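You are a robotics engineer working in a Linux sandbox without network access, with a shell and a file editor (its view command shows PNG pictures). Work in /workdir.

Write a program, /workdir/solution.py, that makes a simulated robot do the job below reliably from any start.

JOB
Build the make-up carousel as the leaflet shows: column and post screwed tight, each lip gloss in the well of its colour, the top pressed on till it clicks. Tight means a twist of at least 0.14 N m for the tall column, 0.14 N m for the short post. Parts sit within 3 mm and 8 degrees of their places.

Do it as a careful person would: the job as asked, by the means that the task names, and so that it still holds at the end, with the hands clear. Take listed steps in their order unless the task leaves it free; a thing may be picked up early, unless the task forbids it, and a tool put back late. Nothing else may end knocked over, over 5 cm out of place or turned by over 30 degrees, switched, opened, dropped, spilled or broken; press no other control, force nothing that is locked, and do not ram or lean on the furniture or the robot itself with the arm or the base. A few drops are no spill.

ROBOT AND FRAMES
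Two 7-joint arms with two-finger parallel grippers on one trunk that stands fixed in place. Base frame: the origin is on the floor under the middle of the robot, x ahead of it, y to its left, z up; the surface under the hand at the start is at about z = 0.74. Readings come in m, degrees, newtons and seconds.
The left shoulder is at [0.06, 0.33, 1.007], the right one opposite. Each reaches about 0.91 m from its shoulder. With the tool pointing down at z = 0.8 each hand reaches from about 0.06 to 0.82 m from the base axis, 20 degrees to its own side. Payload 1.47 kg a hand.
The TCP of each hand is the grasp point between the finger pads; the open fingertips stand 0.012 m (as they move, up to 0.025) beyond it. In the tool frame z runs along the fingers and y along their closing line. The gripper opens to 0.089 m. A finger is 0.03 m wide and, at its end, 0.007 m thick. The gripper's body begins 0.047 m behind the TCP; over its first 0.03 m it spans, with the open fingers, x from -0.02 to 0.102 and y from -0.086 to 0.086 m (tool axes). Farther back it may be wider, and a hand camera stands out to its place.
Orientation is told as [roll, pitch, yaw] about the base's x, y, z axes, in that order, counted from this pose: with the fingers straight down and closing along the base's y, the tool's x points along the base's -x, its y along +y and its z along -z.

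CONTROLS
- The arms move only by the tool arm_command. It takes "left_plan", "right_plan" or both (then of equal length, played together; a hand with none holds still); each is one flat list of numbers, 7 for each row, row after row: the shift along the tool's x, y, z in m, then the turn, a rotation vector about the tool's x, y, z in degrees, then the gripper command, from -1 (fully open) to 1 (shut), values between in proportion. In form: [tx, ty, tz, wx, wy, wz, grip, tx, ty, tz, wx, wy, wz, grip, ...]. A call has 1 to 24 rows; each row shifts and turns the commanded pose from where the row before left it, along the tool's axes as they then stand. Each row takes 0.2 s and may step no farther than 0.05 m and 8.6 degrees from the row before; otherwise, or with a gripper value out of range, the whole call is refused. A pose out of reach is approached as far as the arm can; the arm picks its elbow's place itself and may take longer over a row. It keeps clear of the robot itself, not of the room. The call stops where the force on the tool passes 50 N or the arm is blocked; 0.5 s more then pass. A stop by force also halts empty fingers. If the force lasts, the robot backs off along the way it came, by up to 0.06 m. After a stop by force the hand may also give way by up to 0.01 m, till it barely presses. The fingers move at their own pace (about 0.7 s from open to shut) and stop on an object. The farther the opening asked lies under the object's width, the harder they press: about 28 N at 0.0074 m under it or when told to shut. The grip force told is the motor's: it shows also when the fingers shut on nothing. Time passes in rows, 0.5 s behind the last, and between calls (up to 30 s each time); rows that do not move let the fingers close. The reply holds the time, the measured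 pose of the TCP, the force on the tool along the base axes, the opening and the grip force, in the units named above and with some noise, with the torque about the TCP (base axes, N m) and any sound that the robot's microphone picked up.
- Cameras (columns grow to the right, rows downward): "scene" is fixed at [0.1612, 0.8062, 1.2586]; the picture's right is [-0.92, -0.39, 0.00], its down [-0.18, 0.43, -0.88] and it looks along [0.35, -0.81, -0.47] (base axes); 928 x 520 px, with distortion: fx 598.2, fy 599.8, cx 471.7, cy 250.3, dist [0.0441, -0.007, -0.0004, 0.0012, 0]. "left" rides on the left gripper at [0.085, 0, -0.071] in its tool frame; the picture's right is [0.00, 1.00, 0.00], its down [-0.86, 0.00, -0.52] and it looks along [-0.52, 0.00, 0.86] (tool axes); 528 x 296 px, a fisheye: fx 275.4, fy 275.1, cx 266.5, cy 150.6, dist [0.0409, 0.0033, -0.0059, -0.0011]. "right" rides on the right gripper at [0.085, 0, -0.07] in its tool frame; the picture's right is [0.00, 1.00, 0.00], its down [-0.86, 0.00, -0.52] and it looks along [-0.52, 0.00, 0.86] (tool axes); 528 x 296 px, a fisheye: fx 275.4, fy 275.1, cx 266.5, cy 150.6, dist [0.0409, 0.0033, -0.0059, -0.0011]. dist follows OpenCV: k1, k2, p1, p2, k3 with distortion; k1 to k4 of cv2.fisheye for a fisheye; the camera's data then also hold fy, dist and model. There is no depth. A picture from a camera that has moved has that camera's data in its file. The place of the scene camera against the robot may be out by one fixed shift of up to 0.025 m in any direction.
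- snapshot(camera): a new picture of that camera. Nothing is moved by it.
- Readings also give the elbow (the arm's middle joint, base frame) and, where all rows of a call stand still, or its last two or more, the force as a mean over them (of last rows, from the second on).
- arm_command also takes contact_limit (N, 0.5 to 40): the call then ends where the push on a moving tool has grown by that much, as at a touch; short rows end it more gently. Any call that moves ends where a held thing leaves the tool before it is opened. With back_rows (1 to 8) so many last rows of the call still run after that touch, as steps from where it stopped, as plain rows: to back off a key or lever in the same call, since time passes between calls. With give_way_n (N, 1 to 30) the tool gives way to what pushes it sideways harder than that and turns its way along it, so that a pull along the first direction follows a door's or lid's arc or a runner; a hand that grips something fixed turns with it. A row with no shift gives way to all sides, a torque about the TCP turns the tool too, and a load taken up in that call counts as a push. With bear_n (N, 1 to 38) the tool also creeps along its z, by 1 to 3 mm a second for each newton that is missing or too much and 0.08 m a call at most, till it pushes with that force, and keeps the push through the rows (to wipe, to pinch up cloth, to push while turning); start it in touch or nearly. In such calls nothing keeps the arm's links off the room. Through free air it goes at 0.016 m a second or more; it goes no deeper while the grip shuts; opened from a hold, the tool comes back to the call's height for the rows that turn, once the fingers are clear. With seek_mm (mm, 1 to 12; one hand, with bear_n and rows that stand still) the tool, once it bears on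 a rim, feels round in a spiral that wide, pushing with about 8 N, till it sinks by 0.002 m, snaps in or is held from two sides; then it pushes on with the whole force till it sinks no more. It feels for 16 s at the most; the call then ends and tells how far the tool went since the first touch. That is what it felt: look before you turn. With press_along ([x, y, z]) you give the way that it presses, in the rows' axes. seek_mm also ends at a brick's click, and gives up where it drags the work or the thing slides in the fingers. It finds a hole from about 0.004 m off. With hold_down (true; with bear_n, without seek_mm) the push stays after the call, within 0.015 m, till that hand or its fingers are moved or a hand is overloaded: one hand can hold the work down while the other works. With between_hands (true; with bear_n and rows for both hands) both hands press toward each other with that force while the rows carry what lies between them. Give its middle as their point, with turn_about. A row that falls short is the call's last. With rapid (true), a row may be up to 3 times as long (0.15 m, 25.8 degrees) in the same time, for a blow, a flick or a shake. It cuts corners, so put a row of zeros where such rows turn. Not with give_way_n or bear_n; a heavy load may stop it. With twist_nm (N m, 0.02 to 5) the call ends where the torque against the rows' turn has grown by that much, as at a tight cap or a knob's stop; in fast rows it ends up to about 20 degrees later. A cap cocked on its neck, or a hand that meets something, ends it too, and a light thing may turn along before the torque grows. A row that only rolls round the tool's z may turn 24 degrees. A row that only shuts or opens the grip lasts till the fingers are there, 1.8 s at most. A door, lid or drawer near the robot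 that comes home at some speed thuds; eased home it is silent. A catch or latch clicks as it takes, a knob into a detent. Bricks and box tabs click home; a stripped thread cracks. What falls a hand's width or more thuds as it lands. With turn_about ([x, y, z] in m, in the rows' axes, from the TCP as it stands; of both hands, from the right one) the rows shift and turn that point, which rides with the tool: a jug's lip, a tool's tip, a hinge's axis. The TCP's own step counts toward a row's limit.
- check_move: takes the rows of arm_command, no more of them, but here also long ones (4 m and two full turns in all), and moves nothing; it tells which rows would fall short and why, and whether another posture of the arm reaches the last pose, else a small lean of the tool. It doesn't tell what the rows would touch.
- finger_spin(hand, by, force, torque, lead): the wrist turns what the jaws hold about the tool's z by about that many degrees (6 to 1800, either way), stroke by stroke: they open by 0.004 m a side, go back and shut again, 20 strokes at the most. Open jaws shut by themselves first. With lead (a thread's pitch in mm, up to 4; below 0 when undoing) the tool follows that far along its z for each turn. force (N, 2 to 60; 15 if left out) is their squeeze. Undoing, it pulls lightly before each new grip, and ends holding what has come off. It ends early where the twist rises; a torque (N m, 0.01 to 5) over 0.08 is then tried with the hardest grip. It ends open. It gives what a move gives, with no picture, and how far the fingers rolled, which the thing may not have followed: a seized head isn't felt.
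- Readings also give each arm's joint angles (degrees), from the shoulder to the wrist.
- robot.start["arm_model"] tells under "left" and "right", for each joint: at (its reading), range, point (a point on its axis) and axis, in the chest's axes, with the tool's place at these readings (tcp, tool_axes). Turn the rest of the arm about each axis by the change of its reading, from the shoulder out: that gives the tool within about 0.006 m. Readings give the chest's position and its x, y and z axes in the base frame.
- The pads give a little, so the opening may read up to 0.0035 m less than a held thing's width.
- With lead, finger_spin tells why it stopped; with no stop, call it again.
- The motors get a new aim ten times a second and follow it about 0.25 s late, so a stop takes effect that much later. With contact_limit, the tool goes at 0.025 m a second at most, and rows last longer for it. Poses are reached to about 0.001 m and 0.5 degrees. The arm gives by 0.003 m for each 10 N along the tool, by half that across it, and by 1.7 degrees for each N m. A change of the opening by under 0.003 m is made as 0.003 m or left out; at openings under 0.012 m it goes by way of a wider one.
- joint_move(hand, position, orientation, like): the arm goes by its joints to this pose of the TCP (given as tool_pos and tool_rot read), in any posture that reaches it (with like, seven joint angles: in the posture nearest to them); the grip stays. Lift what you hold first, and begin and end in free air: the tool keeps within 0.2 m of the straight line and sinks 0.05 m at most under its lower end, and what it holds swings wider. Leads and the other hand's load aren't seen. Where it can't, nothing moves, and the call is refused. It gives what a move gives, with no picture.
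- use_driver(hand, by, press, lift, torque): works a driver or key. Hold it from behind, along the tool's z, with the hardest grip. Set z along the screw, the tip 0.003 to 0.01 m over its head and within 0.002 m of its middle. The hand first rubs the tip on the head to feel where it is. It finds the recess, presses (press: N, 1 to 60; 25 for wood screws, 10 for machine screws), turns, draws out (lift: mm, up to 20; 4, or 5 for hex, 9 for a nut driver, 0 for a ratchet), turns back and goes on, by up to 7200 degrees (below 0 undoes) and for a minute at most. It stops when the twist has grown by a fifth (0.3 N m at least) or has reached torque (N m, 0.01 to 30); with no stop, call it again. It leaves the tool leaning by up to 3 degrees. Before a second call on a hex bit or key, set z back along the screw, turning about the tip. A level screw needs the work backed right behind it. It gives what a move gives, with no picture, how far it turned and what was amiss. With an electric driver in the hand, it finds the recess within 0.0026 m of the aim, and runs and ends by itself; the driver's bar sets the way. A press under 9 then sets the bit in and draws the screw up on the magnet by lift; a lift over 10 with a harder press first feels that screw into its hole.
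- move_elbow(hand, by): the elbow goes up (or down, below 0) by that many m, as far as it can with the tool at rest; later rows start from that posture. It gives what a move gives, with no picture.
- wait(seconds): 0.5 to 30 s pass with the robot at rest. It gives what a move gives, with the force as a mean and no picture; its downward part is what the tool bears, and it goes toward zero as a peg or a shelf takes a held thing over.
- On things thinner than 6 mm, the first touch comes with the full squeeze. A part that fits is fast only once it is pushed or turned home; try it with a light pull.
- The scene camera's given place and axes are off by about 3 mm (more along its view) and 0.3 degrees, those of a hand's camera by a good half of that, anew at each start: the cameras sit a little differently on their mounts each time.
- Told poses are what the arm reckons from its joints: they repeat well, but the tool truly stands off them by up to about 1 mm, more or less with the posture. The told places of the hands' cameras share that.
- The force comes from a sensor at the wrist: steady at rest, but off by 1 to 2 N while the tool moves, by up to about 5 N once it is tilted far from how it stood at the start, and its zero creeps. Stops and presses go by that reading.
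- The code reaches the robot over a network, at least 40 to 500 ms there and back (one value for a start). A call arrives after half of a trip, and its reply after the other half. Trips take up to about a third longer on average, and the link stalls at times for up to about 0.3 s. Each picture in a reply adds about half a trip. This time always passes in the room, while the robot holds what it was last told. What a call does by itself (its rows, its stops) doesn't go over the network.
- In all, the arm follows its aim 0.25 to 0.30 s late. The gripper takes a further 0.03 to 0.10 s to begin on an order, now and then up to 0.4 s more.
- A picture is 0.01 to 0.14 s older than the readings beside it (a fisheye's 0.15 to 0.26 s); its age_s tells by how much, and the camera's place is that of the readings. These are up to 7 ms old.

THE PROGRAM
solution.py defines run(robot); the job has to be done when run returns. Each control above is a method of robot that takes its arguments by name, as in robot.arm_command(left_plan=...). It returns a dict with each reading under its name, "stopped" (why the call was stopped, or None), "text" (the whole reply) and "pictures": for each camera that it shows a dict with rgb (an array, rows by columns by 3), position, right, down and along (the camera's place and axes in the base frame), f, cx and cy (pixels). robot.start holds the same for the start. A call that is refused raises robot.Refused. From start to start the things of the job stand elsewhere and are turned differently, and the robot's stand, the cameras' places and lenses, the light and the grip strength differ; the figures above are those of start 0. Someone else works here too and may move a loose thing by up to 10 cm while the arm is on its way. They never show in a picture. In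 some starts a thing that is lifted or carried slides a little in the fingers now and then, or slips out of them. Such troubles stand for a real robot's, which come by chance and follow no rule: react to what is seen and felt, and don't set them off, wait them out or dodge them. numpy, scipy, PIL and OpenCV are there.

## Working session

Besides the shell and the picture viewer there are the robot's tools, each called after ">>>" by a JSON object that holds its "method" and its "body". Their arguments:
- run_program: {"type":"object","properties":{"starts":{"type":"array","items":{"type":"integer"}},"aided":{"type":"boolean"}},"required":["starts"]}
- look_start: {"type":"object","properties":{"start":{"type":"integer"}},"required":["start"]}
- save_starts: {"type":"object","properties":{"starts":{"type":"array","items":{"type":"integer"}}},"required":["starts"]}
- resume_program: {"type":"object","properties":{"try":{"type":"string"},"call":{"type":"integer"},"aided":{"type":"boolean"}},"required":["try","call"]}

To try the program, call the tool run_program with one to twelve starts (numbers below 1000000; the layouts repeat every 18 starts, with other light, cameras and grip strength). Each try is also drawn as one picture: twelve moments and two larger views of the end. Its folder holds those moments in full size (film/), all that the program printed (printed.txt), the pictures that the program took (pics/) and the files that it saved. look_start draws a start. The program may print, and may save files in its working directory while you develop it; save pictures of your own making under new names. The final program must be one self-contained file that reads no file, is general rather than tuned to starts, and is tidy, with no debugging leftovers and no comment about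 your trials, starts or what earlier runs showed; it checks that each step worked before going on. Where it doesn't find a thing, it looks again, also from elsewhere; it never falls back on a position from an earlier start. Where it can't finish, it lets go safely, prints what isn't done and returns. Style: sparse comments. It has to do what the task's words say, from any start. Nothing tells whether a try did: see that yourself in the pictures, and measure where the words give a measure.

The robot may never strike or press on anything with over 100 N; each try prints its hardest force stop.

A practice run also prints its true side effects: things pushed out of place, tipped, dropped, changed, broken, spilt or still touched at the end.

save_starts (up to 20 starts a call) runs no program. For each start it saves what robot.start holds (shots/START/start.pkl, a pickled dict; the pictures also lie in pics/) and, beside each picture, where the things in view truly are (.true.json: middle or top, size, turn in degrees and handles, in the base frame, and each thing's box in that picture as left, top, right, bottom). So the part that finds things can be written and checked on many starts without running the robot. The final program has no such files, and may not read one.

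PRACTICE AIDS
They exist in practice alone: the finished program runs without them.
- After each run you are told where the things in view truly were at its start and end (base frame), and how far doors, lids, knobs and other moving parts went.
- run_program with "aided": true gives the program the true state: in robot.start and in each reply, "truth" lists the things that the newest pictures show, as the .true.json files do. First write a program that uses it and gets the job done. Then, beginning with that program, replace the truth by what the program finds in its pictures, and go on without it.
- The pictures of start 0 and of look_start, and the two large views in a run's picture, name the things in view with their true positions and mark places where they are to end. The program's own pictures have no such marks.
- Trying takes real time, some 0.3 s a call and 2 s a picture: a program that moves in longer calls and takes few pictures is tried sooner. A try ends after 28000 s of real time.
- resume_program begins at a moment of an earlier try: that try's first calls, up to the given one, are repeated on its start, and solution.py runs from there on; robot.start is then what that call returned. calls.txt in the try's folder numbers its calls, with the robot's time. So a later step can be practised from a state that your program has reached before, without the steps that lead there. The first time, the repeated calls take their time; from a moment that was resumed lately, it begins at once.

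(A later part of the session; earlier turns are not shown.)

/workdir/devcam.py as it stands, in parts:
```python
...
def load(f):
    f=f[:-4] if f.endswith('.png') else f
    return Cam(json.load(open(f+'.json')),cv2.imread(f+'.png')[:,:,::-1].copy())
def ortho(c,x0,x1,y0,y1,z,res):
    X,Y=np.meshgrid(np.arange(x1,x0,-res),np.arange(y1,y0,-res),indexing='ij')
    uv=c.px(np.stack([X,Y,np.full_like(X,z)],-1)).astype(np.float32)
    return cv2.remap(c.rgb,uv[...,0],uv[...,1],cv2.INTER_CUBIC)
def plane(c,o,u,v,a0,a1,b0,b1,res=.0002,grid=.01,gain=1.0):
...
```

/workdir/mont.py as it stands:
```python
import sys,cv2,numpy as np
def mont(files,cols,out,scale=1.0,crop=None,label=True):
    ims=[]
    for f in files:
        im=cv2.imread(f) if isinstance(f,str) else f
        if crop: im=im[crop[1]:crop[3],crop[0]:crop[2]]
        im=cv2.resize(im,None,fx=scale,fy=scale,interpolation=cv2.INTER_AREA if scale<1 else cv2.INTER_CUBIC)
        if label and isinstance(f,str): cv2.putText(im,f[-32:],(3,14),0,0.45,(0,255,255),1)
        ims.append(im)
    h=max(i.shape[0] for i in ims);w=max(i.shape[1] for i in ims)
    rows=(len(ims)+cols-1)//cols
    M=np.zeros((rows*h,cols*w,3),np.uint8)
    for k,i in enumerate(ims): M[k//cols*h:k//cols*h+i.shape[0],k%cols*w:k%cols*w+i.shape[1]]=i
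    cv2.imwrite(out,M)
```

```bash
cd /workdir; d=$(ls -d runs/* | tail -1); head -c 6500 $d/printed.txt
```

```text
move 2.2 [0.5649, 0.1943, 1.0528] [0.0, 0.0, 0.0] [-0.1, 0.1, 0.0] 0.0888 0.1 None
[0.4797 0.1947 1.1227]
wait 4.5 [0.5649, 0.1944, 1.0528] [0.0, 0.0, 0.0] [0.1, 0.0, -0.2] 0.0888 0.0 None
wait 6.0 [0.5649, 0.1943, 1.0528] [0.0, 0.0, 0.0] [0.1, -0.1, -0.2] 0.0888 0.0 None
zero 8.0 [0.5649, 0.1944, 1.0528] [0.0, 0.0, 0.0] [0.0, 0.0, 0.0] 0.0888 0.0 None
zero 9.3 [0.5649, 0.1944, 1.0528] [0.0, 0.0, 0.0] [-0.2, 0.0, -0.1] 0.0888 0.2 None
[0.4797 0.1947 1.1227]
move 11.9 [0.5652, 0.1954, 0.8927] [0.0, 0.1, 0.0] [-0.1, -0.2, -0.5] 0.0888 0.0 None
[0.4799 0.1955 0.963 ]
wait 14.1 [0.565, 0.1953, 0.8929] [0.0, 0.0, 0.0] [0.4, -0.3, 0.0] 0.0888 0.0 None
wait 15.6 [0.565, 0.1953, 0.8929] [0.0, 0.0, 0.0] [0.3, -0.3, -0.1] 0.0888 0.0 None
zero 16.9 [0.565, 0.1953, 0.8929] [0.0, 0.0, 0.0] [0.3, -0.1, 0.1] 0.0888 0.1 None
zero 18.1 [0.565, 0.1953, 0.8929] [0.0, 0.0, 0.0] [0.2, -0.3, 0.0] 0.0888 0.0 None
[0.48   0.1955 0.9632]
x-0.3 20.1 [0.565, 0.1953, 0.8929] [0.0, 0.0, 0.0] [0.2, -0.1, -0.1] 0.0888 0.1 None
x-0.3 21.4 [0.564, 0.1947, 0.8929] [0.0, 0.0, 0.0] [0.4, -0.4, 0.1] 0.0888 0.0 None
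x-0.3 22.6 [0.564, 0.1949, 0.8929] [0.0, 0.0, 0.0] [0.5, 0.0, 0.2] 0.0888 0.1 None
x-0.3 23.9 [0.564, 0.1949, 0.8929] [0.0, 0.0, 0.0] [0.4, -0.1, 0.3] 0.0888 0.0 None
x+0.3 25.2 [0.564, 0.1949, 0.8929] [0.0, 0.0, 0.0] [0.4, -0.1, 0.2] 0.0888 0.1 None
x+0.3 26.4 [0.564, 0.1949, 0.8929] [0.0, 0.0, 0.0] [0.4, -0.2, 0.1] 0.0888 0.1 None
x+0.3 27.7 [0.564, 0.1949, 0.8929] [0.0, 0.0, 0.0] [0.4, -0.1, 0.2] 0.0888 0.1 None
x+0.3 28.9 [0.5654, 0.1944, 0.8928] [0.0, 0.0, 0.0] [0.4, -0.1, 0.1] 0.0888 0.1 None
y+1 30.2 [0.5649, 0.1952, 0.8929] [0.0, 0.0, 0.0] [0.2, -0.2, -0.1] 0.0888 0.0 None
y+1 31.4 [0.5648, 0.1963, 0.8929] [0.0, 0.0, 0.0] [0.0, -0.1, -0.1] 0.0888 0.1 None
y+1 32.6 [0.5653, 0.1975, 0.8928] [0.0, 0.0, 0.0] [0.2, 0.1, 0.0] 0.0888 0.1 None
y-1 33.9 [0.5645, 0.1959, 0.8928] [0.0, 0.0, 0.0] [0.4, 0.1, -0.3] 0.0888 0.1 None
y-1 35.1 [0.5651, 0.1952, 0.8929] [0.0, 0.0, 0.0] [0.3, 0.1, -0.4] 0.0888 0.1 None
y-1 36.4 [0.5651, 0.1952, 0.8929] [0.0, 0.0, 0.0] [0.1, -0.1, 0.1] 0.0888 0.1 None
call 0.85 [] None 38.0 [0.6195, 0.1994, 0.859] [0.0, 0.1, 0.0]
g-0.5 39.6 [0.6198, 0.1992, 0.8594] [0.0, 0.0, 0.0] [0.2, 0.0, 0.1] 0.0668 0.1 None
g0 41.8 [0.6198, 0.1992, 0.8594] [0.0, 0.0, 0.0] [-0.1, 0.0, 0.2] 0.0448 0.0 None
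g0.5 44.0 [0.6198, 0.1992, 0.8594] [0.0, 0.0, 0.0] [0.3, 0.0, 0.0] 0.022 0.0 None
g0.8 46.2 [0.6198, 0.1992, 0.8594] [0.0, 0.0, 0.0] [0.3, 0.0, 0.0] 0.008 0.2 None
g1 48.4 [0.6198, 0.1992, 0.8594] [0.0, 0.0, 0.0] [0.3, 0.2, 0.1] 0.0 22.5 None
g0.7 50.8 [0.6198, 0.1992, 0.8594] [0.0, 0.0, 0.0] [0.2, 0.0, -0.1] 0.0128 0.1 None
call 1.32 [] None 52.9 [0.6252, 0.18, 0.8006] [0.0, 0.0, 0.0]
touch 55.8 [0.6249, 0.1795, 0.7646] [0.0, 0.0, 0.0] [0.0, -0.1, 0.8] 0.0 22.7 stopped in row 9 (left hand): the force on the tool changed by as much as was asked; the commanded pose now lies on the row's line, as far along as the tool got
.1, -56.5, 127.8, -37.8, 84.3, -138.2]
right_elbow: [0.08, -0.529, 1.2279]
left joints allow a turn about the tool's z of: [40.0, -360.0]
chest position: [-0.0001, 0.0, 1.007]
chest axes: [[1.0, 0.0, 0.0], [0.0, 1.0, 0.0], [0.0, 0.0, 1.0]]
stopped in row 9 (left hand): the force on the tool changed by as much as was asked; the commanded pose now lies on the row's line, as far along as the tool got
zero 57.2 [0.625, 0.1795, 0.7646] [0.0, 0.0, 0.0] [0.1, 0.2, 0.2] 0.0 23.2 None
up2 58.5 [0.6245, 0.1805, 0.7668] [0.0, 0.0, 0.0] [0.4, 0.1, 0.0] 0.0 23.0 None
up2 59.8 [0.6245, 0.1803, 0.7686] [0.0, 0.0, 0.0] [-0.1, 0.3, 0.2] 0.0 22.6 None
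touch 62.0 [0.6249, 0.1804, 0.7644] [0.0, 0.0, 0.0] [0.3, -0.2, 0.1] 0.0 22.5 stopped in row 6 (left hand): the force on the tool changed by as much as was asked; the commanded pose now lies on the row's line, as far along as the tool got
up5 63.3 [0.6245, 0.1805, 0.7692] [0.0, 0.0, 0.0] [0.0, 0.1, -0.3] 0.0 22.2 None
bear 66.4 [0.6255, 0.1802, 0.7646] [0.0, 0.0, 0.0] [-5.2, 1.4, 9.3] 0.0 23.0 None
0.0]
right_mean force: [-0.13, -0.14, 0.1]
right_ft_torque: [0.02, -0.02, 0.01]
right_opening: 0.0888
right_grip_force: 0.1
right_joint angles: [83.2, -47.1, -56.5, 127.8, -37.8, 84.3, -138.2]
right_elbow: [0.08, -0.529, 1.2279]
left joints allow a turn about the tool's z of: [40.0, -360.0]
chest position: [-0.0004, 0.0, 1.007]
chest axes: [[1.0, 0.0, 0.0003], [0.0, 1.0, 0.0], [-0.0003, 0.0, 1.0]]
zero 67.8 [0.6255, 0.1802, 0.7646] [0.0, 0.0, 0.0] [-5.3, 1.6, 9.2] 0.0 22.5 None
up10 69.1 [0.6248, 0.1804, 0.7693] [0.0, 0.0, 0.0] [0.2, 0.0, 0.1] 0.0 22.9 None
call 1.5 [] None 71.1 [0.6192, 0.1997, 0.9493] [0.0, 0.0, -0.1]
call 1.1 [] None 73.2 [0.5009, 0.0503, 1.0001] [0.1, -0.1, 0.0]
call 0.75 [] None 74.6 [0.5005, -0.2499, 1.0003] [0.0, 0.2, 0.0]
call 2.02 [] None 77.7 [0.4996, -0.1611, 0.986] [14.2, -40.6, 52.6]
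call 1.82 [] None 82.0 [0.4997, 0.0492, 0.9999] [0.1, -0.1, 89.9]
call 2.25 [] None 86.1 [0.5, 0.0501, 0.9303] [-0.2, 0.1, 0.2]
```

```bash
cd /workdir; python3 -c "
from mont import *
import glob
fs=sorted(glob.glob('runs/004_start0/pics/0*.png')+glob.glob('runs/004_start0/pics/1*.png'))[7:]
mont(fs,3,'v/b.png',1.2)
"
```

```text
(no output)
```

View /workdir/v/b.png

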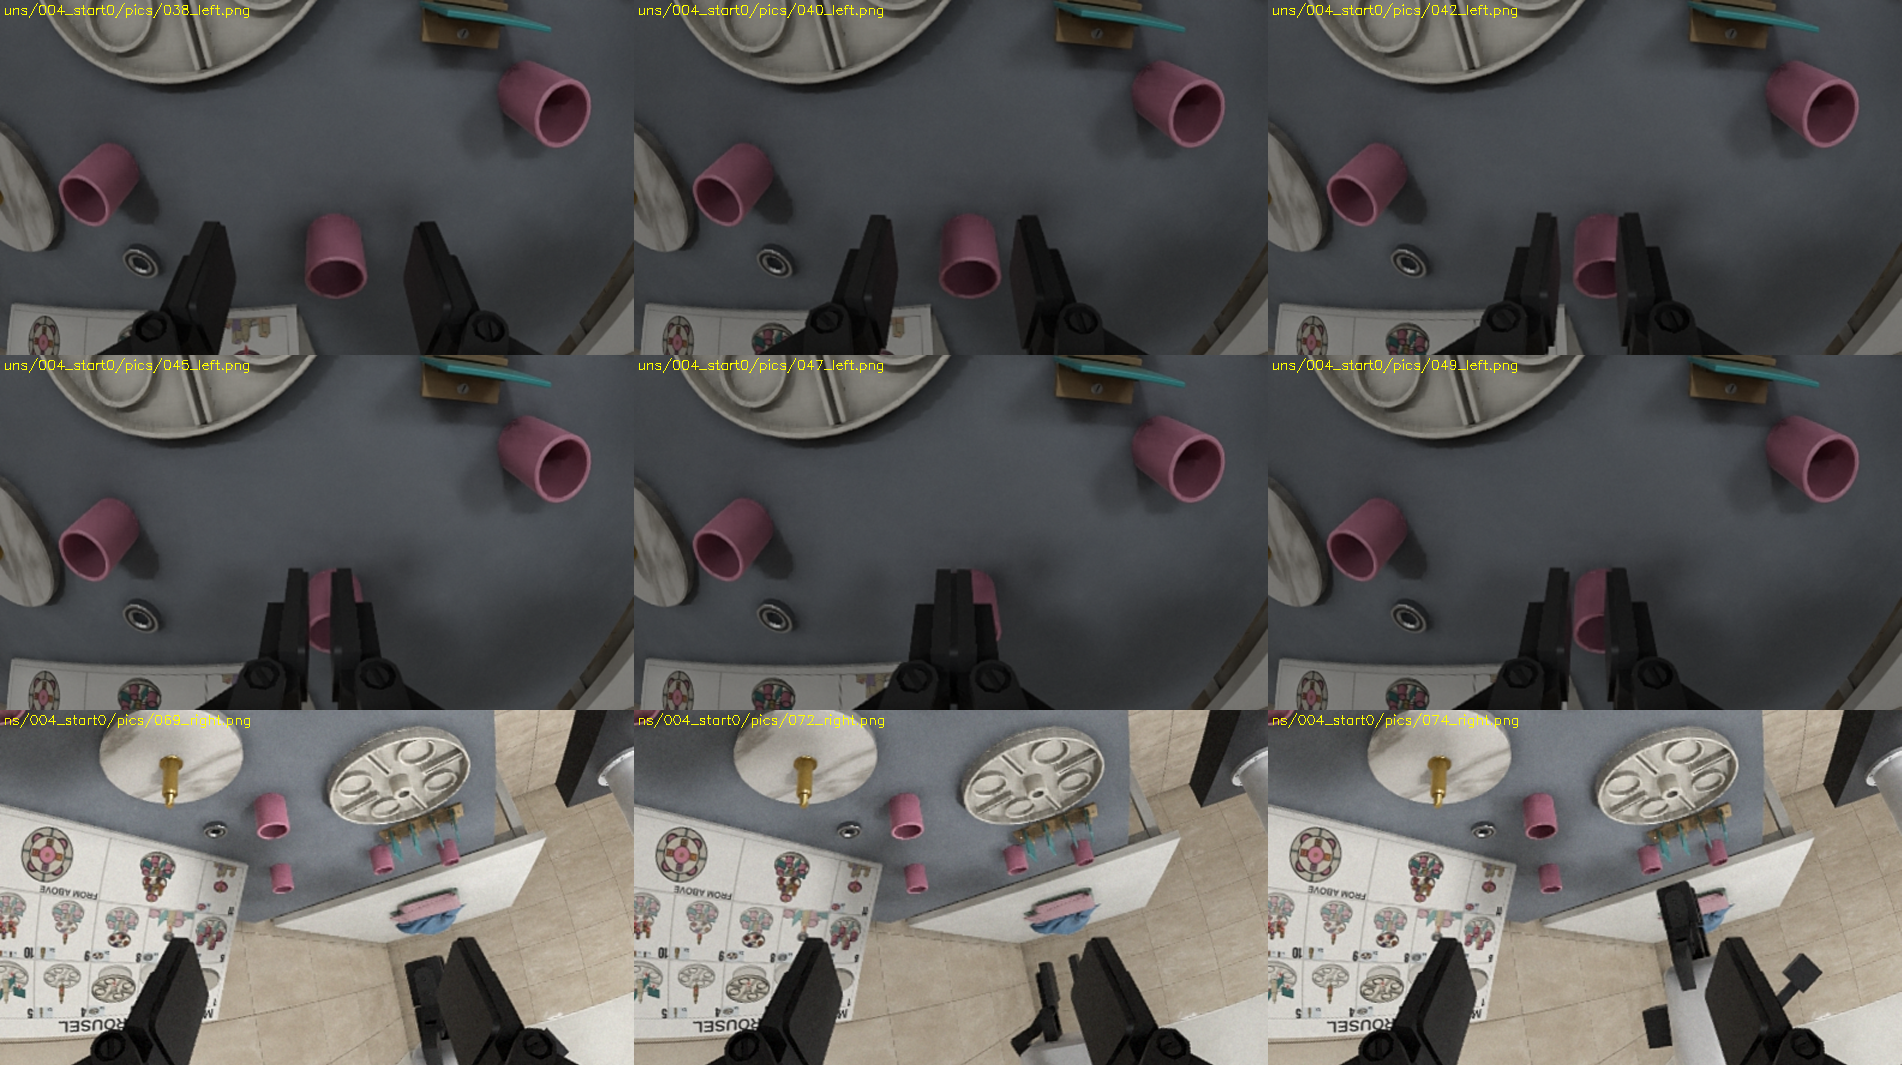

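```bash
cd /workdir; python3 -c "
from devcam import *
from mont import mont
import pickle
ims=[]
for n in (42,38):
    c=load(f'runs/004_start0/pics/{n:03d}_left');ims.append(plane(c,[.6198-.015,.1992,.8594],[0,1,0],[0,0,1],-.07,.07,-.035,.035,gain=3,res=.00025))
for i,h in((1,'right'),(10,'right'),(13,'left'),(9,'left')):
    d=pickle.load(open(f'shots/{i}/start.pkl','rb'));c=load(f'shots/{i}/pics/000_scene');print(d[h+'_tool_rot'],c.c-d[h+'_tool_pos'])
    ims.append(plane(c,d[h+'_tool_pos'],[-1,0,0],[0,0,1],-.09,.13,-.03,.16,gain=1.3,res=.0004,grid=.02))
mont(ims,3,'v/a.png')
"
```

```text
[0.0, -0.2, 0.0] [-0.0296 -0.7768  0.0714]
[0.0, 0.0, 0.0] [-0.2963 -0.6243  0.0926]
[0.0, 0.0, 0.0] [-0.2783  0.6249  0.0466]
[0.0, 0.0, -0.1] [-0.2648  0.5837  0.0074]
```

View /workdir/v/a.png

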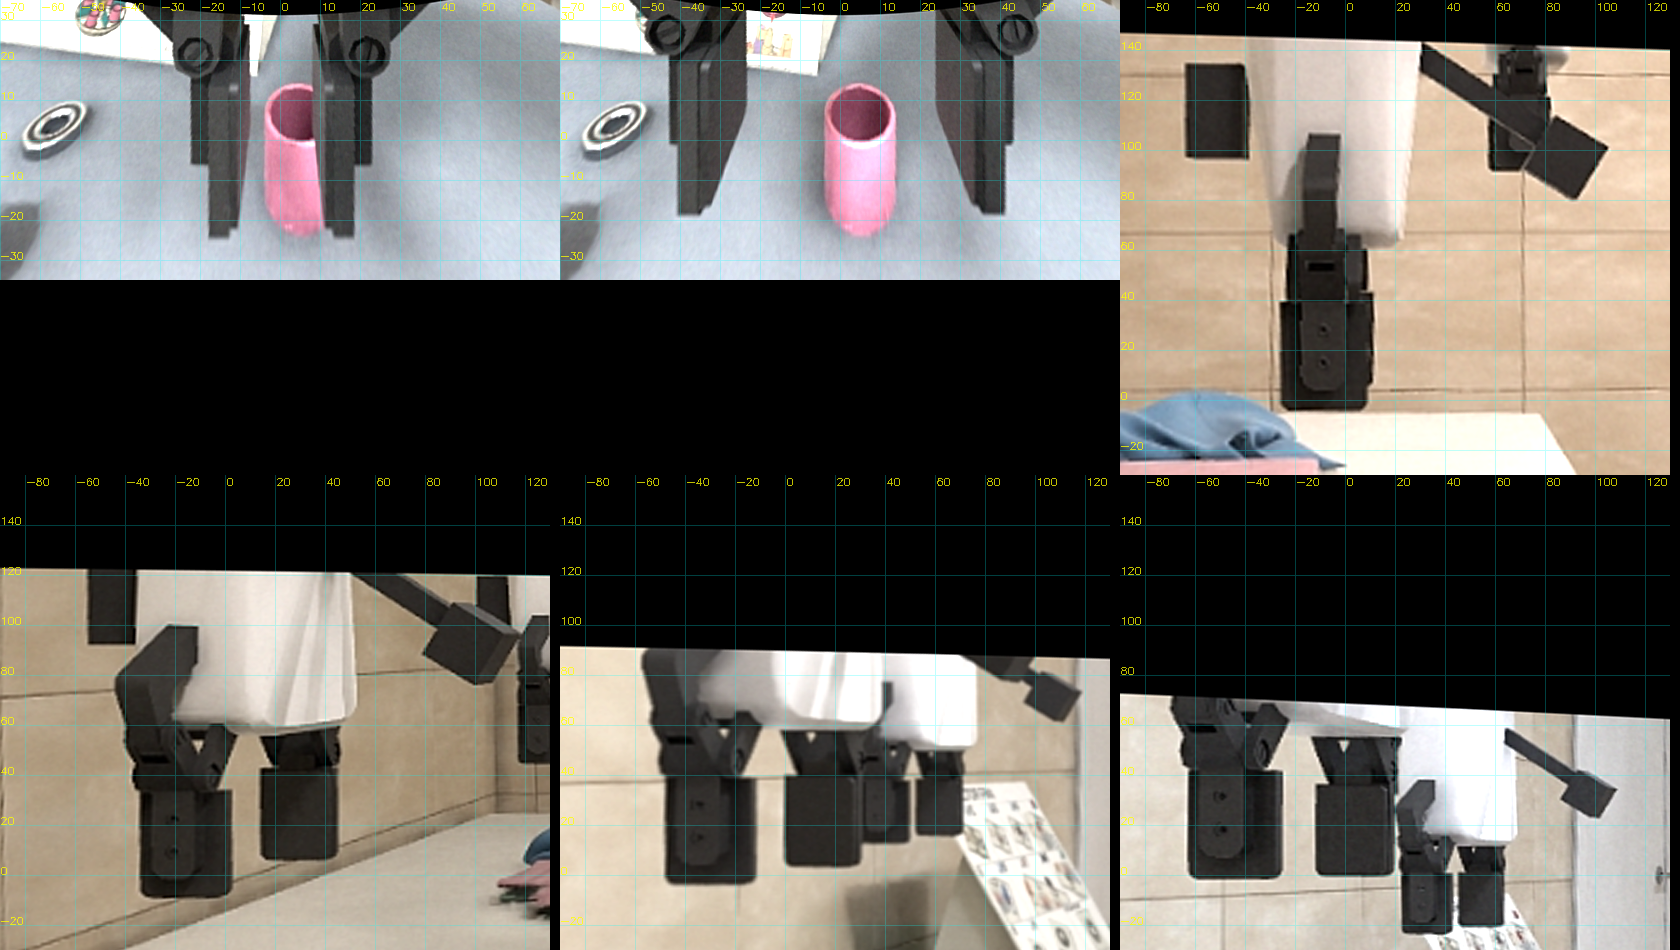

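```bash
cd /workdir
cat > solution.py <<'E'
import numpy as np
from scipy.spatial.transform import Rotation as Rot
R0=np.diag([-1.,1,-1])
def mat(q): return Rot.from_euler('xyz',q[3:],degrees=True).as_matrix()@R0
def run(robot):
    aim={h:np.r_[robot.start[h+'_tool_pos'],robot.start[h+'_tool_rot']] for h in('left','right')}
    def go(h,q,g=-1):
        a=aim[h];q=np.array(q,float);n=int(max(np.linalg.norm(q[:3]-a[:3])/.045,np.linalg.norm(q[3:]-a[3:])/8))+1
        rows=[]
        for i in range(n):
            u=a+(q-a)*i/n;v=a+(q-a)*(i+1)/n
            rows+=list(mat(u).T@(v-u)[:3])+list(Rot.from_matrix(mat(u).T@mat(v)).as_rotvec(degrees=True))+[g]
        rows+=[0,0,0,0,0,0,g]*2
        o=robot.arm_command(**{h+'_plan':[float(x) for x in rows]});aim[h]=q
        m=np.r_[o[h+'_tool_pos'],o[h+'_tool_rot']]
        if o['stopped'] or abs(m-q)[:3].max()>.003: print(h,q,m,o['stopped']);aim[h]=m
    go('right',[.36,-.46,1.0,0,0,-35])
    for q in([.40,.08,.98,0,0,0],[.60,.04,.98,0,0,-10],[.62,.34,.98,0,0,12],[.40,.36,.98,0,0,15]):
        go('left',q);robot.snapshot(camera='left')
    go('left',[.33,.5,1.03,0,0,45])
    for q in([.40,-.42,.98,0,0,-25],[.62,-.42,.98,0,0,-20],[.62,-.16,.98,0,0,0],[.40,-.14,.98,0,0,0]):
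        go('right',q);robot.snapshot(camera='right')
E
python3 -c "
import json
print({t['foot_top_z'][0] for i in range(18) for t in json.load(open(f'shots/{i}/pics/000_scene.true.json'))['things']})"
```

```text
{0.74, 0.746}
```

>>> {"method": "run_program", "body": {"starts": [0,1,2,3,4,5,6,7,8], "aided": true}}

```text
start 0: the program ran to its end; ended at 30 s after 18 calls; force stops 0; side effects: none; picture: runs/005_start0/film.png
truly, at the start (base frame, m): carousel foot middle [0.654, -0.098, 0.773], turned 70.0 degrees; bearing ring middle [0.729, 0.044, 0.744], turned 96.0 degrees; bearing ring middle [0.515, -0.083, 0.744], turned 84.0 degrees; divider middle [0.428, 0.28, 0.768], turned -90.0 degrees; brush pot middle [0.696, 0.21, 0.763], turned 48.0 degrees; divider middle [0.461, 0.28, 0.768], turned -90.0 degrees; brush pot middle [0.637, 0.05, 0.763], turned -124.0 degrees; divider middle [0.5, 0.28, 0.768], turned -90.0 degrees; brush pot middle [0.58, 0.331, 0.763], turned -92.0 degrees; divider middle [0.536, 0.28, 0.768], turned -90.0 degrees; brush pot middle [0.455, 0.426, 0.763], turned -126.0 degrees; lip gloss middle [0.574, -0.476, 0.771], turned -118.0 degrees; lip gloss middle [0.538, -0.555, 0.771], turned -88.0 degrees; lip gloss middle [0.827, -0.445, 0.771], turned 4.0 degrees; lip gloss middle [0.43, -0.131, 0.771], turned 28.0 degrees; large deck middle [0.48, 0.12, 0.754], turned -80.0 degrees
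truly, at the end (base frame, m): carousel foot middle [0.654, -0.098, 0.773], turned 70.0 degrees; bearing ring middle [0.729, 0.044, 0.744], turned 96.0 degrees; bearing ring middle [0.515, -0.083, 0.744], turned 84.0 degrees; divider middle [0.428, 0.28, 0.768], turned -90.0 degrees; brush pot middle [0.696, 0.21, 0.763], turned 48.0 degrees; divider middle [0.461, 0.28, 0.768], turned -90.0 degrees; brush pot middle [0.637, 0.05, 0.763], turned -124.0 degrees; divider middle [0.5, 0.28, 0.768], turned -90.0 degrees; brush pot middle [0.58, 0.331, 0.763], turned -92.0 degrees; divider middle [0.536, 0.28, 0.768], turned -90.0 degrees; brush pot middle [0.455, 0.426, 0.763], turned -126.0 degrees; lip gloss middle [0.574, -0.476, 0.771], turned -118.0 degrees; lip gloss middle [0.538, -0.555, 0.771], turned -88.0 degrees; lip gloss middle [0.827, -0.445, 0.771], turned 4.0 degrees; lip gloss middle [0.43, -0.131, 0.771], turned 28.0 degrees; large deck middle [0.48, 0.12, 0.754], turned -80.0 degrees

start 1: the program ran to its end; ended at 23 s after 18 calls; force stops 0; side effects: none; picture: runs/005_start1/film.png
truly, at the start (base frame, m): carousel foot middle [0.672, 0.0, 0.773], turned -92.0 degrees; bearing ring middle [0.547, -0.054, 0.744], turned 147.0 degrees; bearing ring middle [0.499, -0.119, 0.744], turned 48.0 degrees; divider middle [0.528, 0.38, 0.768], turned -90.0 degrees; brush pot middle [0.732, 0.122, 0.763], turned -73.0 degrees; divider middle [0.561, 0.38, 0.768], turned -90.0 degrees; brush pot middle [0.811, 0.016, 0.763], turned -42.0 degrees; divider middle [0.6, 0.38, 0.768], turned -90.0 degrees; brush pot middle [0.724, 0.399, 0.763], turned 85.0 degrees; divider middle [0.636, 0.38, 0.768], turned -90.0 degrees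; brush pot middle [0.833, 0.234, 0.763], turned -117.0 degrees; lip gloss middle [0.5, -0.362, 0.771], turned 67.0 degrees; lip gloss middle [0.698, 0.245, 0.771], turned -35.0 degrees; lip gloss middle [0.483, -0.216, 0.771], turned 44.0 degrees; lip gloss middle [0.816, -0.234, 0.771], turned 43.0 degrees; large deck middle [0.569, 0.187, 0.754], turned -1.0 degrees
truly, at the end (base frame, m): carousel foot middle [0.672, 0.0, 0.773], turned -92.0 degrees; bearing ring middle [0.547, -0.054, 0.744], turned 147.0 degrees; bearing ring middle [0.499, -0.119, 0.744], turned 48.0 degrees; divider middle [0.528, 0.38, 0.768], turned -90.0 degrees; brush pot middle [0.732, 0.122, 0.763], turned -73.0 degrees; divider middle [0.561, 0.38, 0.768], turned -90.0 degrees; brush pot middle [0.811, 0.016, 0.763], turned -42.0 degrees; divider middle [0.6, 0.38, 0.768], turned -90.0 degrees; brush pot middle [0.724, 0.399, 0.763], turned 85.0 degrees; divider middle [0.636, 0.38, 0.768], turned -90.0 degrees; brush pot middle [0.833, 0.234, 0.763], turned -117.0 degrees; lip gloss middle [0.5, -0.362, 0.771], turned 67.0 degrees; lip gloss middle [0.698, 0.245, 0.771], turned -35.0 degrees; lip gloss middle [0.483, -0.216, 0.771], turned 44.0 degrees; lip gloss middle [0.816, -0.234, 0.771], turned 43.0 degrees; large deck middle [0.569, 0.187, 0.754], turned -1.0 degrees

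start 2: the program ran to its end; ended at 21 s after 18 calls; force stops 0; side effects: none; picture: runs/005_start2/film.png
truly, at the start (base frame, m): carousel foot middle [0.556, -0.084, 0.773], turned -88.0 degrees; bearing ring middle [0.579, -0.253, 0.744], turned 134.0 degrees; bearing ring middle [0.389, -0.128, 0.744], turned 19.0 degrees; divider middle [0.428, 0.28, 0.768], turned -90.0 degrees; brush pot middle [0.74, -0.105, 0.763], turned 73.0 degrees; divider middle [0.461, 0.28, 0.768], turned -90.0 degrees; brush pot middle [0.396, -0.036, 0.763], turned 23.0 degrees; divider middle [0.5, 0.28, 0.768], turned -90.0 degrees; brush pot middle [0.711, 0.214, 0.763], turned -178.0 degrees; divider middle [0.536, 0.28, 0.768], turned -90.0 degrees; brush pot middle [0.603, 0.391, 0.763], turned 6.0 degrees; lip gloss middle [0.588, -0.428, 0.771], turned 133.0 degrees; lip gloss middle [0.635, 0.024, 0.771], turned 16.0 degrees; lip gloss middle [0.761, -0.231, 0.771], turned -118.0 degrees; lip gloss middle [0.682, -0.063, 0.771], turned 43.0 degrees; large deck middle [0.48, 0.12, 0.754], turned -80.0 degrees
truly, at the end (base frame, m): carousel foot middle [0.556, -0.084, 0.773], turned -88.0 degrees; bearing ring middle [0.579, -0.253, 0.744], turned 134.0 degrees; bearing ring middle [0.389, -0.128, 0.744], turned 19.0 degrees; divider middle [0.428, 0.28, 0.768], turned -90.0 degrees; brush pot middle [0.74, -0.105, 0.763], turned 73.0 degrees; divider middle [0.461, 0.28, 0.768], turned -90.0 degrees; brush pot middle [0.396, -0.036, 0.763], turned 23.0 degrees; divider middle [0.5, 0.28, 0.768], turned -90.0 degrees; brush pot middle [0.711, 0.214, 0.763], turned -178.0 degrees; divider middle [0.536, 0.28, 0.768], turned -90.0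 degrees; brush pot middle [0.603, 0.391, 0.763], turned 6.0 degrees; lip gloss middle [0.588, -0.428, 0.771], turned 133.0 degrees; lip gloss middle [0.635, 0.024, 0.771], turned 16.0 degrees; lip gloss middle [0.761, -0.231, 0.771], turned -118.0 degrees; lip gloss middle [0.682, -0.063, 0.771], turned 43.0 degrees; large deck middle [0.48, 0.12, 0.754], turned -80.0 degrees

start 3: the program ran to its end; ended at 20 s after 18 calls; force stops 0; side effects: none; picture: runs/005_start3/film.png
truly, at the start (base frame, m): carousel foot middle [0.61, 0.05, 0.773], turned -90.0 degrees; bearing ring middle [0.495, 0.047, 0.744], turned 176.0 degrees; bearing ring middle [0.761, 0.199, 0.744], turned -70.0 degrees; divider middle [0.478, 0.43, 0.768], turned -90.0 degrees; brush pot middle [0.503, 0.107, 0.763], turned 96.0 degrees; divider middle [0.511, 0.43, 0.768], turned -90.0 degrees; brush pot middle [0.731, 0.341, 0.763], turned -144.0 degrees; divider middle [0.55, 0.43, 0.768], turned -90.0 degrees; brush pot middle [0.743, 0.089, 0.763], turned 137.0 degrees; divider middle [0.586, 0.43, 0.768], turned -90.0 degrees; brush pot middle [0.65, 0.433, 0.763], turned 160.0 degrees; lip gloss middle [0.691, 0.177, 0.771], turned 144.0 degrees; lip gloss middle [0.422, 0.047, 0.771], turned 25.0 degrees; lip gloss middle [0.788, 0.015, 0.771], turned 134.0 degrees; lip gloss middle [0.691, -0.081, 0.771], turned 26.0 degrees; large deck middle [0.526, 0.268, 0.754], turned -79.0 degrees
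truly, at the end (base frame, m): carousel foot middle [0.61, 0.05, 0.773], turned -90.0 degrees; bearing ring middle [0.495, 0.047, 0.744], turned 176.0 degrees; bearing ring middle [0.761, 0.199, 0.744], turned -70.0 degrees; divider middle [0.478, 0.43, 0.768], turned -90.0 degrees; brush pot middle [0.503, 0.107, 0.763], turned 96.0 degrees; divider middle [0.511, 0.43, 0.768], turned -90.0 degrees; brush pot middle [0.731, 0.341, 0.763], turned -144.0 degrees; divider middle [0.55, 0.43, 0.768], turned -90.0 degrees; brush pot middle [0.743, 0.089, 0.763], turned 137.0 degrees; divider middle [0.586, 0.43, 0.768], turned -90.0 degrees; brush pot middle [0.65, 0.433, 0.763], turned 160.0 degrees; lip gloss middle [0.691, 0.177, 0.771], turned 144.0 degrees; lip gloss middle [0.422, 0.047, 0.771], turned 25.0 degrees; lip gloss middle [0.788, 0.015, 0.771], turned 134.0 degrees; lip gloss middle [0.691, -0.081, 0.771], turned 26.0 degrees; large deck middle [0.526, 0.268, 0.754], turned -79.0 degrees

start 4: the program ran to its end; ended at 21 s after 18 calls; force stops 0; side effects: none; picture: runs/005_start4/film.png
truly, at the start (base frame, m): carousel foot middle [0.591, -0.047, 0.773], turned -78.0 degrees; bearing ring middle [0.452, -0.117, 0.744], turned -25.0 degrees; bearing ring middle [0.776, -0.138, 0.744], turned -67.0 degrees; divider middle [0.478, 0.33, 0.768], turned -90.0 degrees; brush pot middle [0.756, 0.015, 0.763], turned -24.0 degrees; divider middle [0.511, 0.33, 0.768], turned -90.0 degrees; brush pot middle [0.761, 0.098, 0.763], turned 149.0 degrees; divider middle [0.55, 0.33, 0.768], turned -90.0 degrees; brush pot middle [0.558, 0.447, 0.763], turned 85.0 degrees; divider middle [0.586, 0.33, 0.768], turned -90.0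 degrees; brush pot middle [0.755, 0.289, 0.763], turned -46.0 degrees; lip gloss middle [0.8, -0.249, 0.771], turned 30.0 degrees; lip gloss middle [0.693, -0.312, 0.771], turned 93.0 degrees; lip gloss middle [0.715, -0.254, 0.771], turned -10.0 degrees; lip gloss middle [0.68, 0.106, 0.771], turned 147.0 degrees; large deck middle [0.532, 0.156, 0.754], turned -93.0 degrees
truly, at the end (base frame, m): carousel foot middle [0.591, -0.047, 0.773], turned -78.0 degrees; bearing ring middle [0.452, -0.117, 0.744], turned -25.0 degrees; bearing ring middle [0.776, -0.138, 0.744], turned -67.0 degrees; divider middle [0.478, 0.33, 0.768], turned -90.0 degrees; brush pot middle [0.756, 0.015, 0.763], turned -24.0 degrees; divider middle [0.511, 0.33, 0.768], turned -90.0 degrees; brush pot middle [0.761, 0.098, 0.763], turned 149.0 degrees; divider middle [0.55, 0.33, 0.768], turned -90.0 degrees; brush pot middle [0.558, 0.447, 0.763], turned 85.0 degrees; divider middle [0.586, 0.33, 0.768], turned -90.0 degrees; brush pot middle [0.755, 0.289, 0.763], turned -46.0 degrees; lip gloss middle [0.8, -0.249, 0.771], turned 30.0 degrees; lip gloss middle [0.693, -0.312, 0.771], turned 93.0 degrees; lip gloss middle [0.715, -0.254, 0.771], turned -10.0 degrees; lip gloss middle [0.68, 0.106, 0.771], turned 147.0 degrees; large deck middle [0.532, 0.156, 0.754], turned -93.0 degrees

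start 5: the program ran to its end; ended at 23 s after 18 calls; force stops 0; side effects: none; picture: runs/005_start5/film.png
truly, at the start (base frame, m): carousel foot middle [0.561, -0.16, 0.773], turned -93.0 degrees; bearing ring middle [0.661, -0.347, 0.744], turned 131.0 degrees; bearing ring middle [0.753, -0.319, 0.744], turned 146.0 degrees; divider middle [0.478, 0.23, 0.768], turned -90.0 degrees; brush pot middle [0.676, 0.031, 0.763], turned 42.0 degrees; divider middle [0.511, 0.23, 0.768], turned -90.0 degrees; brush pot middle [0.584, 0.367, 0.763], turned -1.0 degrees; divider middle [0.55, 0.23, 0.768], turned -90.0 degrees; brush pot middle [0.691, -0.071, 0.763], turned 156.0 degrees; divider middle [0.586, 0.23, 0.768], turned -90.0 degrees; brush pot middle [0.697, 0.201, 0.763], turned 66.0 degrees; lip gloss middle [0.767, -0.186, 0.771], turned 76.0 degrees; lip gloss middle [0.702, -0.516, 0.771], turned -104.0 degrees; lip gloss middle [0.71, -0.232, 0.771], turned 42.0 degrees; lip gloss middle [0.68, -0.407, 0.771], turned 100.0 degrees; large deck middle [0.535, 0.058, 0.754], turned -89.0 degrees
truly, at the end (base frame, m): carousel foot middle [0.561, -0.16, 0.773], turned -93.0 degrees; bearing ring middle [0.661, -0.347, 0.744], turned 131.0 degrees; bearing ring middle [0.753, -0.319, 0.744], turned 146.0 degrees; divider middle [0.478, 0.23, 0.768], turned -90.0 degrees; brush pot middle [0.676, 0.031, 0.763], turned 42.0 degrees; divider middle [0.511, 0.23, 0.768], turned -90.0 degrees; brush pot middle [0.584, 0.367, 0.763], turned -1.0 degrees; divider middle [0.55, 0.23, 0.768], turned -90.0 degrees; brush pot middle [0.691, -0.071, 0.763], turned 156.0 degrees; divider middle [0.586, 0.23, 0.768], turned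 -90.0 degrees; brush pot middle [0.697, 0.201, 0.763], turned 66.0 degrees; lip gloss middle [0.767, -0.186, 0.771], turned 76.0 degrees; lip gloss middle [0.702, -0.516, 0.771], turned -104.0 degrees; lip gloss middle [0.71, -0.232, 0.771], turned 42.0 degrees; large deck middle [0.535, 0.058, 0.754], turned -89.0 degrees; small deck middle [0.506, -0.353, 0.754], turned 17.0 degrees

start 6: the program ran to its end; ended at 25 s after 18 calls; force stops 0; side effects: none; picture: runs/005_start6/film.png
truly, at the start (base frame, m): carousel foot middle [0.552, -0.011, 0.773], turned -90.0 degrees; bearing ring middle [0.651, -0.154, 0.744], turned -24.0 degrees; bearing ring middle [0.387, 0.031, 0.744], turned 54.0 degrees; divider middle [0.428, 0.38, 0.768], turned -90.0 degrees; brush pot middle [0.653, 0.484, 0.763], turned -12.0 degrees; divider middle [0.461, 0.38, 0.768], turned -90.0 degrees; brush pot middle [0.741, 0.371, 0.763], turned -126.0 degrees; divider middle [0.5, 0.38, 0.768], turned -90.0 degrees; brush pot middle [0.733, 0.006, 0.763], turned 162.0 degrees; divider middle [0.536, 0.38, 0.768], turned -90.0 degrees; brush pot middle [0.69, 0.184, 0.763], turned -42.0 degrees; lip gloss middle [0.555, -0.389, 0.771], turned 20.0 degrees; lip gloss middle [0.444, -0.021, 0.771], turned 97.0 degrees; lip gloss middle [0.441, -0.384, 0.771], turned -107.0 degrees; lip gloss middle [0.419, -0.066, 0.771], turned 93.0 degrees; large deck middle [0.49, 0.222, 0.754], turned 93.0 degrees
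truly, at the end (base frame, m): carousel foot middle [0.552, -0.011, 0.773], turned -90.0 degrees; bearing ring middle [0.651, -0.154, 0.744], turned -24.0 degrees; bearing ring middle [0.387, 0.031, 0.744], turned 54.0 degrees; divider middle [0.428, 0.38, 0.768], turned -90.0 degrees; brush pot middle [0.653, 0.484, 0.763], turned -12.0 degrees; divider middle [0.461, 0.38, 0.768], turned -90.0 degrees; brush pot middle [0.741, 0.371, 0.763], turned -126.0 degrees; divider middle [0.5, 0.38, 0.768], turned -90.0 degrees; brush pot middle [0.733, 0.006, 0.763], turned 162.0 degrees; divider middle [0.536, 0.38, 0.768], turned -90.0 degrees; brush pot middle [0.69, 0.184, 0.763], turned -42.0 degrees; lip gloss middle [0.555, -0.389, 0.771], turned 20.0 degrees; lip gloss middle [0.444, -0.021, 0.771], turned 97.0 degrees; lip gloss middle [0.441, -0.384, 0.771], turned -107.0 degrees; lip gloss middle [0.419, -0.066, 0.771], turned 93.0 degrees; large deck middle [0.49, 0.222, 0.754], turned 93.0 degrees

start 7: the program ran to its end; ended at 20 s after 18 calls; force stops 0; side effects: none; picture: runs/005_start7/film.png
truly, at the start (base frame, m): carousel foot middle [0.61, -0.1, 0.773], turned -90.0 degrees; bearing ring middle [0.681, 0.156, 0.744], turned -128.0 degrees; bearing ring middle [0.736, -0.128, 0.744], turned 102.0 degrees; divider middle [0.478, 0.28, 0.768], turned -90.0 degrees; brush pot middle [0.714, 0.062, 0.763], turned 109.0 degrees; divider middle [0.511, 0.28, 0.768], turned -90.0 degrees; brush pot middle [0.8, 0.161, 0.763], turned 156.0 degrees; divider middle [0.55, 0.28, 0.768], turned -90.0 degrees; brush pot middle [0.743, -0.013, 0.763], turned -59.0 degrees; divider middle [0.586, 0.28, 0.768], turned -90.0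 degrees; brush pot middle [0.482, 0.351, 0.763], turned -124.0 degrees; lip gloss middle [0.767, -0.33, 0.771], turned 98.0 degrees; lip gloss middle [0.735, -0.521, 0.771], turned -173.0 degrees; lip gloss middle [0.7, -0.54, 0.771], turned 97.0 degrees; lip gloss middle [0.667, -0.214, 0.771], turned -93.0 degrees; large deck middle [0.496, 0.112, 0.754], turned -154.0 degrees
truly, at the end (base frame, m): carousel foot middle [0.61, -0.1, 0.773], turned -90.0 degrees; bearing ring middle [0.681, 0.156, 0.744], turned -128.0 degrees; bearing ring middle [0.736, -0.128, 0.744], turned 102.0 degrees; divider middle [0.478, 0.28, 0.768], turned -90.0 degrees; brush pot middle [0.714, 0.062, 0.763], turned 109.0 degrees; divider middle [0.511, 0.28, 0.768], turned -90.0 degrees; brush pot middle [0.8, 0.161, 0.763], turned 156.0 degrees; divider middle [0.55, 0.28, 0.768], turned -90.0 degrees; brush pot middle [0.743, -0.013, 0.763], turned -59.0 degrees; divider middle [0.586, 0.28, 0.768], turned -90.0 degrees; brush pot middle [0.482, 0.351, 0.763], turned -124.0 degrees; lip gloss middle [0.767, -0.33, 0.771], turned 98.0 degrees; lip gloss middle [0.735, -0.521, 0.771], turned -173.0 degrees; lip gloss middle [0.7, -0.54, 0.771], turned 97.0 degrees; lip gloss middle [0.667, -0.214, 0.771], turned -93.0 degrees; large deck middle [0.496, 0.112, 0.754], turned -154.0 degrees

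start 8: the program ran to its end; ended at 22 s after 18 calls; force stops 0; side effects: none; picture: runs/005_start8/film.png
truly, at the start (base frame, m): carousel foot middle [0.546, -0.105, 0.773], turned -77.0 degrees; bearing ring middle [0.405, -0.081, 0.744], turned 84.0 degrees; bearing ring middle [0.704, -0.138, 0.744], turned -86.0 degrees; divider middle [0.428, 0.28, 0.768], turned -90.0 degrees; brush pot middle [0.701, -0.022, 0.763], turned -126.0 degrees; divider middle [0.461, 0.28, 0.768], turned -90.0 degrees; brush pot middle [0.701, -0.203, 0.763], turned -124.0 degrees; divider middle [0.5, 0.28, 0.768], turned -90.0 degrees; brush pot middle [0.433, 0.403, 0.763], turned 105.0 degrees; divider middle [0.536, 0.28, 0.768], turned -90.0 degrees; brush pot middle [0.374, 0.333, 0.763], turned 24.0 degrees; lip gloss middle [0.573, -0.468, 0.771], turned 111.0 degrees; lip gloss middle [0.719, -0.273, 0.771], turned 164.0 degrees; lip gloss middle [0.559, -0.541, 0.771], turned 160.0 degrees; lip gloss middle [0.393, -0.45, 0.771], turned -65.0 degrees; large deck middle [0.484, 0.11, 0.754], turned -83.0 degrees
truly, at the end (base frame, m): carousel foot middle [0.546, -0.105, 0.773], turned -77.0 degrees; bearing ring middle [0.405, -0.081, 0.744], turned 84.0 degrees; bearing ring middle [0.704, -0.138, 0.744], turned -86.0 degrees; divider middle [0.428, 0.28, 0.768], turned -90.0 degrees; brush pot middle [0.701, -0.022, 0.763], turned -126.0 degrees; divider middle [0.461, 0.28, 0.768], turned -90.0 degrees; brush pot middle [0.701, -0.203, 0.763], turned -124.0 degrees; divider middle [0.5, 0.28, 0.768], turned -90.0 degrees; brush pot middle [0.433, 0.403, 0.763], turned 105.0 degrees; divider middle [0.536, 0.28, 0.768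], turned -90.0 degrees; brush pot middle [0.374, 0.333, 0.763], turned 24.0 degrees; lip gloss middle [0.573, -0.468, 0.771], turned 111.0 degrees; lip gloss middle [0.719, -0.273, 0.771], turned 164.0 degrees; lip gloss middle [0.559, -0.541, 0.771], turned 160.0 degrees; lip gloss middle [0.393, -0.45, 0.771], turned -65.0 degrees; large deck middle [0.484, 0.11, 0.754], turned -83.0 degrees
```

```bash
cd /workdir; python3 -c "
from devcam import *
from mont import mont
import glob
out=[]
for i in range(9):
    cs=[load(f) for f in sorted(glob.glob(f'runs/005_start{i}/pics/0*.png'))[3:]]
    A=np.stack([ortho(c,.28,1.0,-.75,.7,.74,.0024) for c in cs]).astype(float)
    A[A.sum(-1)==0]=np.nan
    m=np.nanmedian(A,0);out.append(np.nan_to_num(m).astype(np.uint8)[:,:,::-1].copy())
    if i==1: mont([c.rgb[:,:,::-1].copy() for c in cs],4,'v/b.png',.9)
mont(out,3,'v/a.png')
" 2>/dev/null
```

```text
(no output)
```

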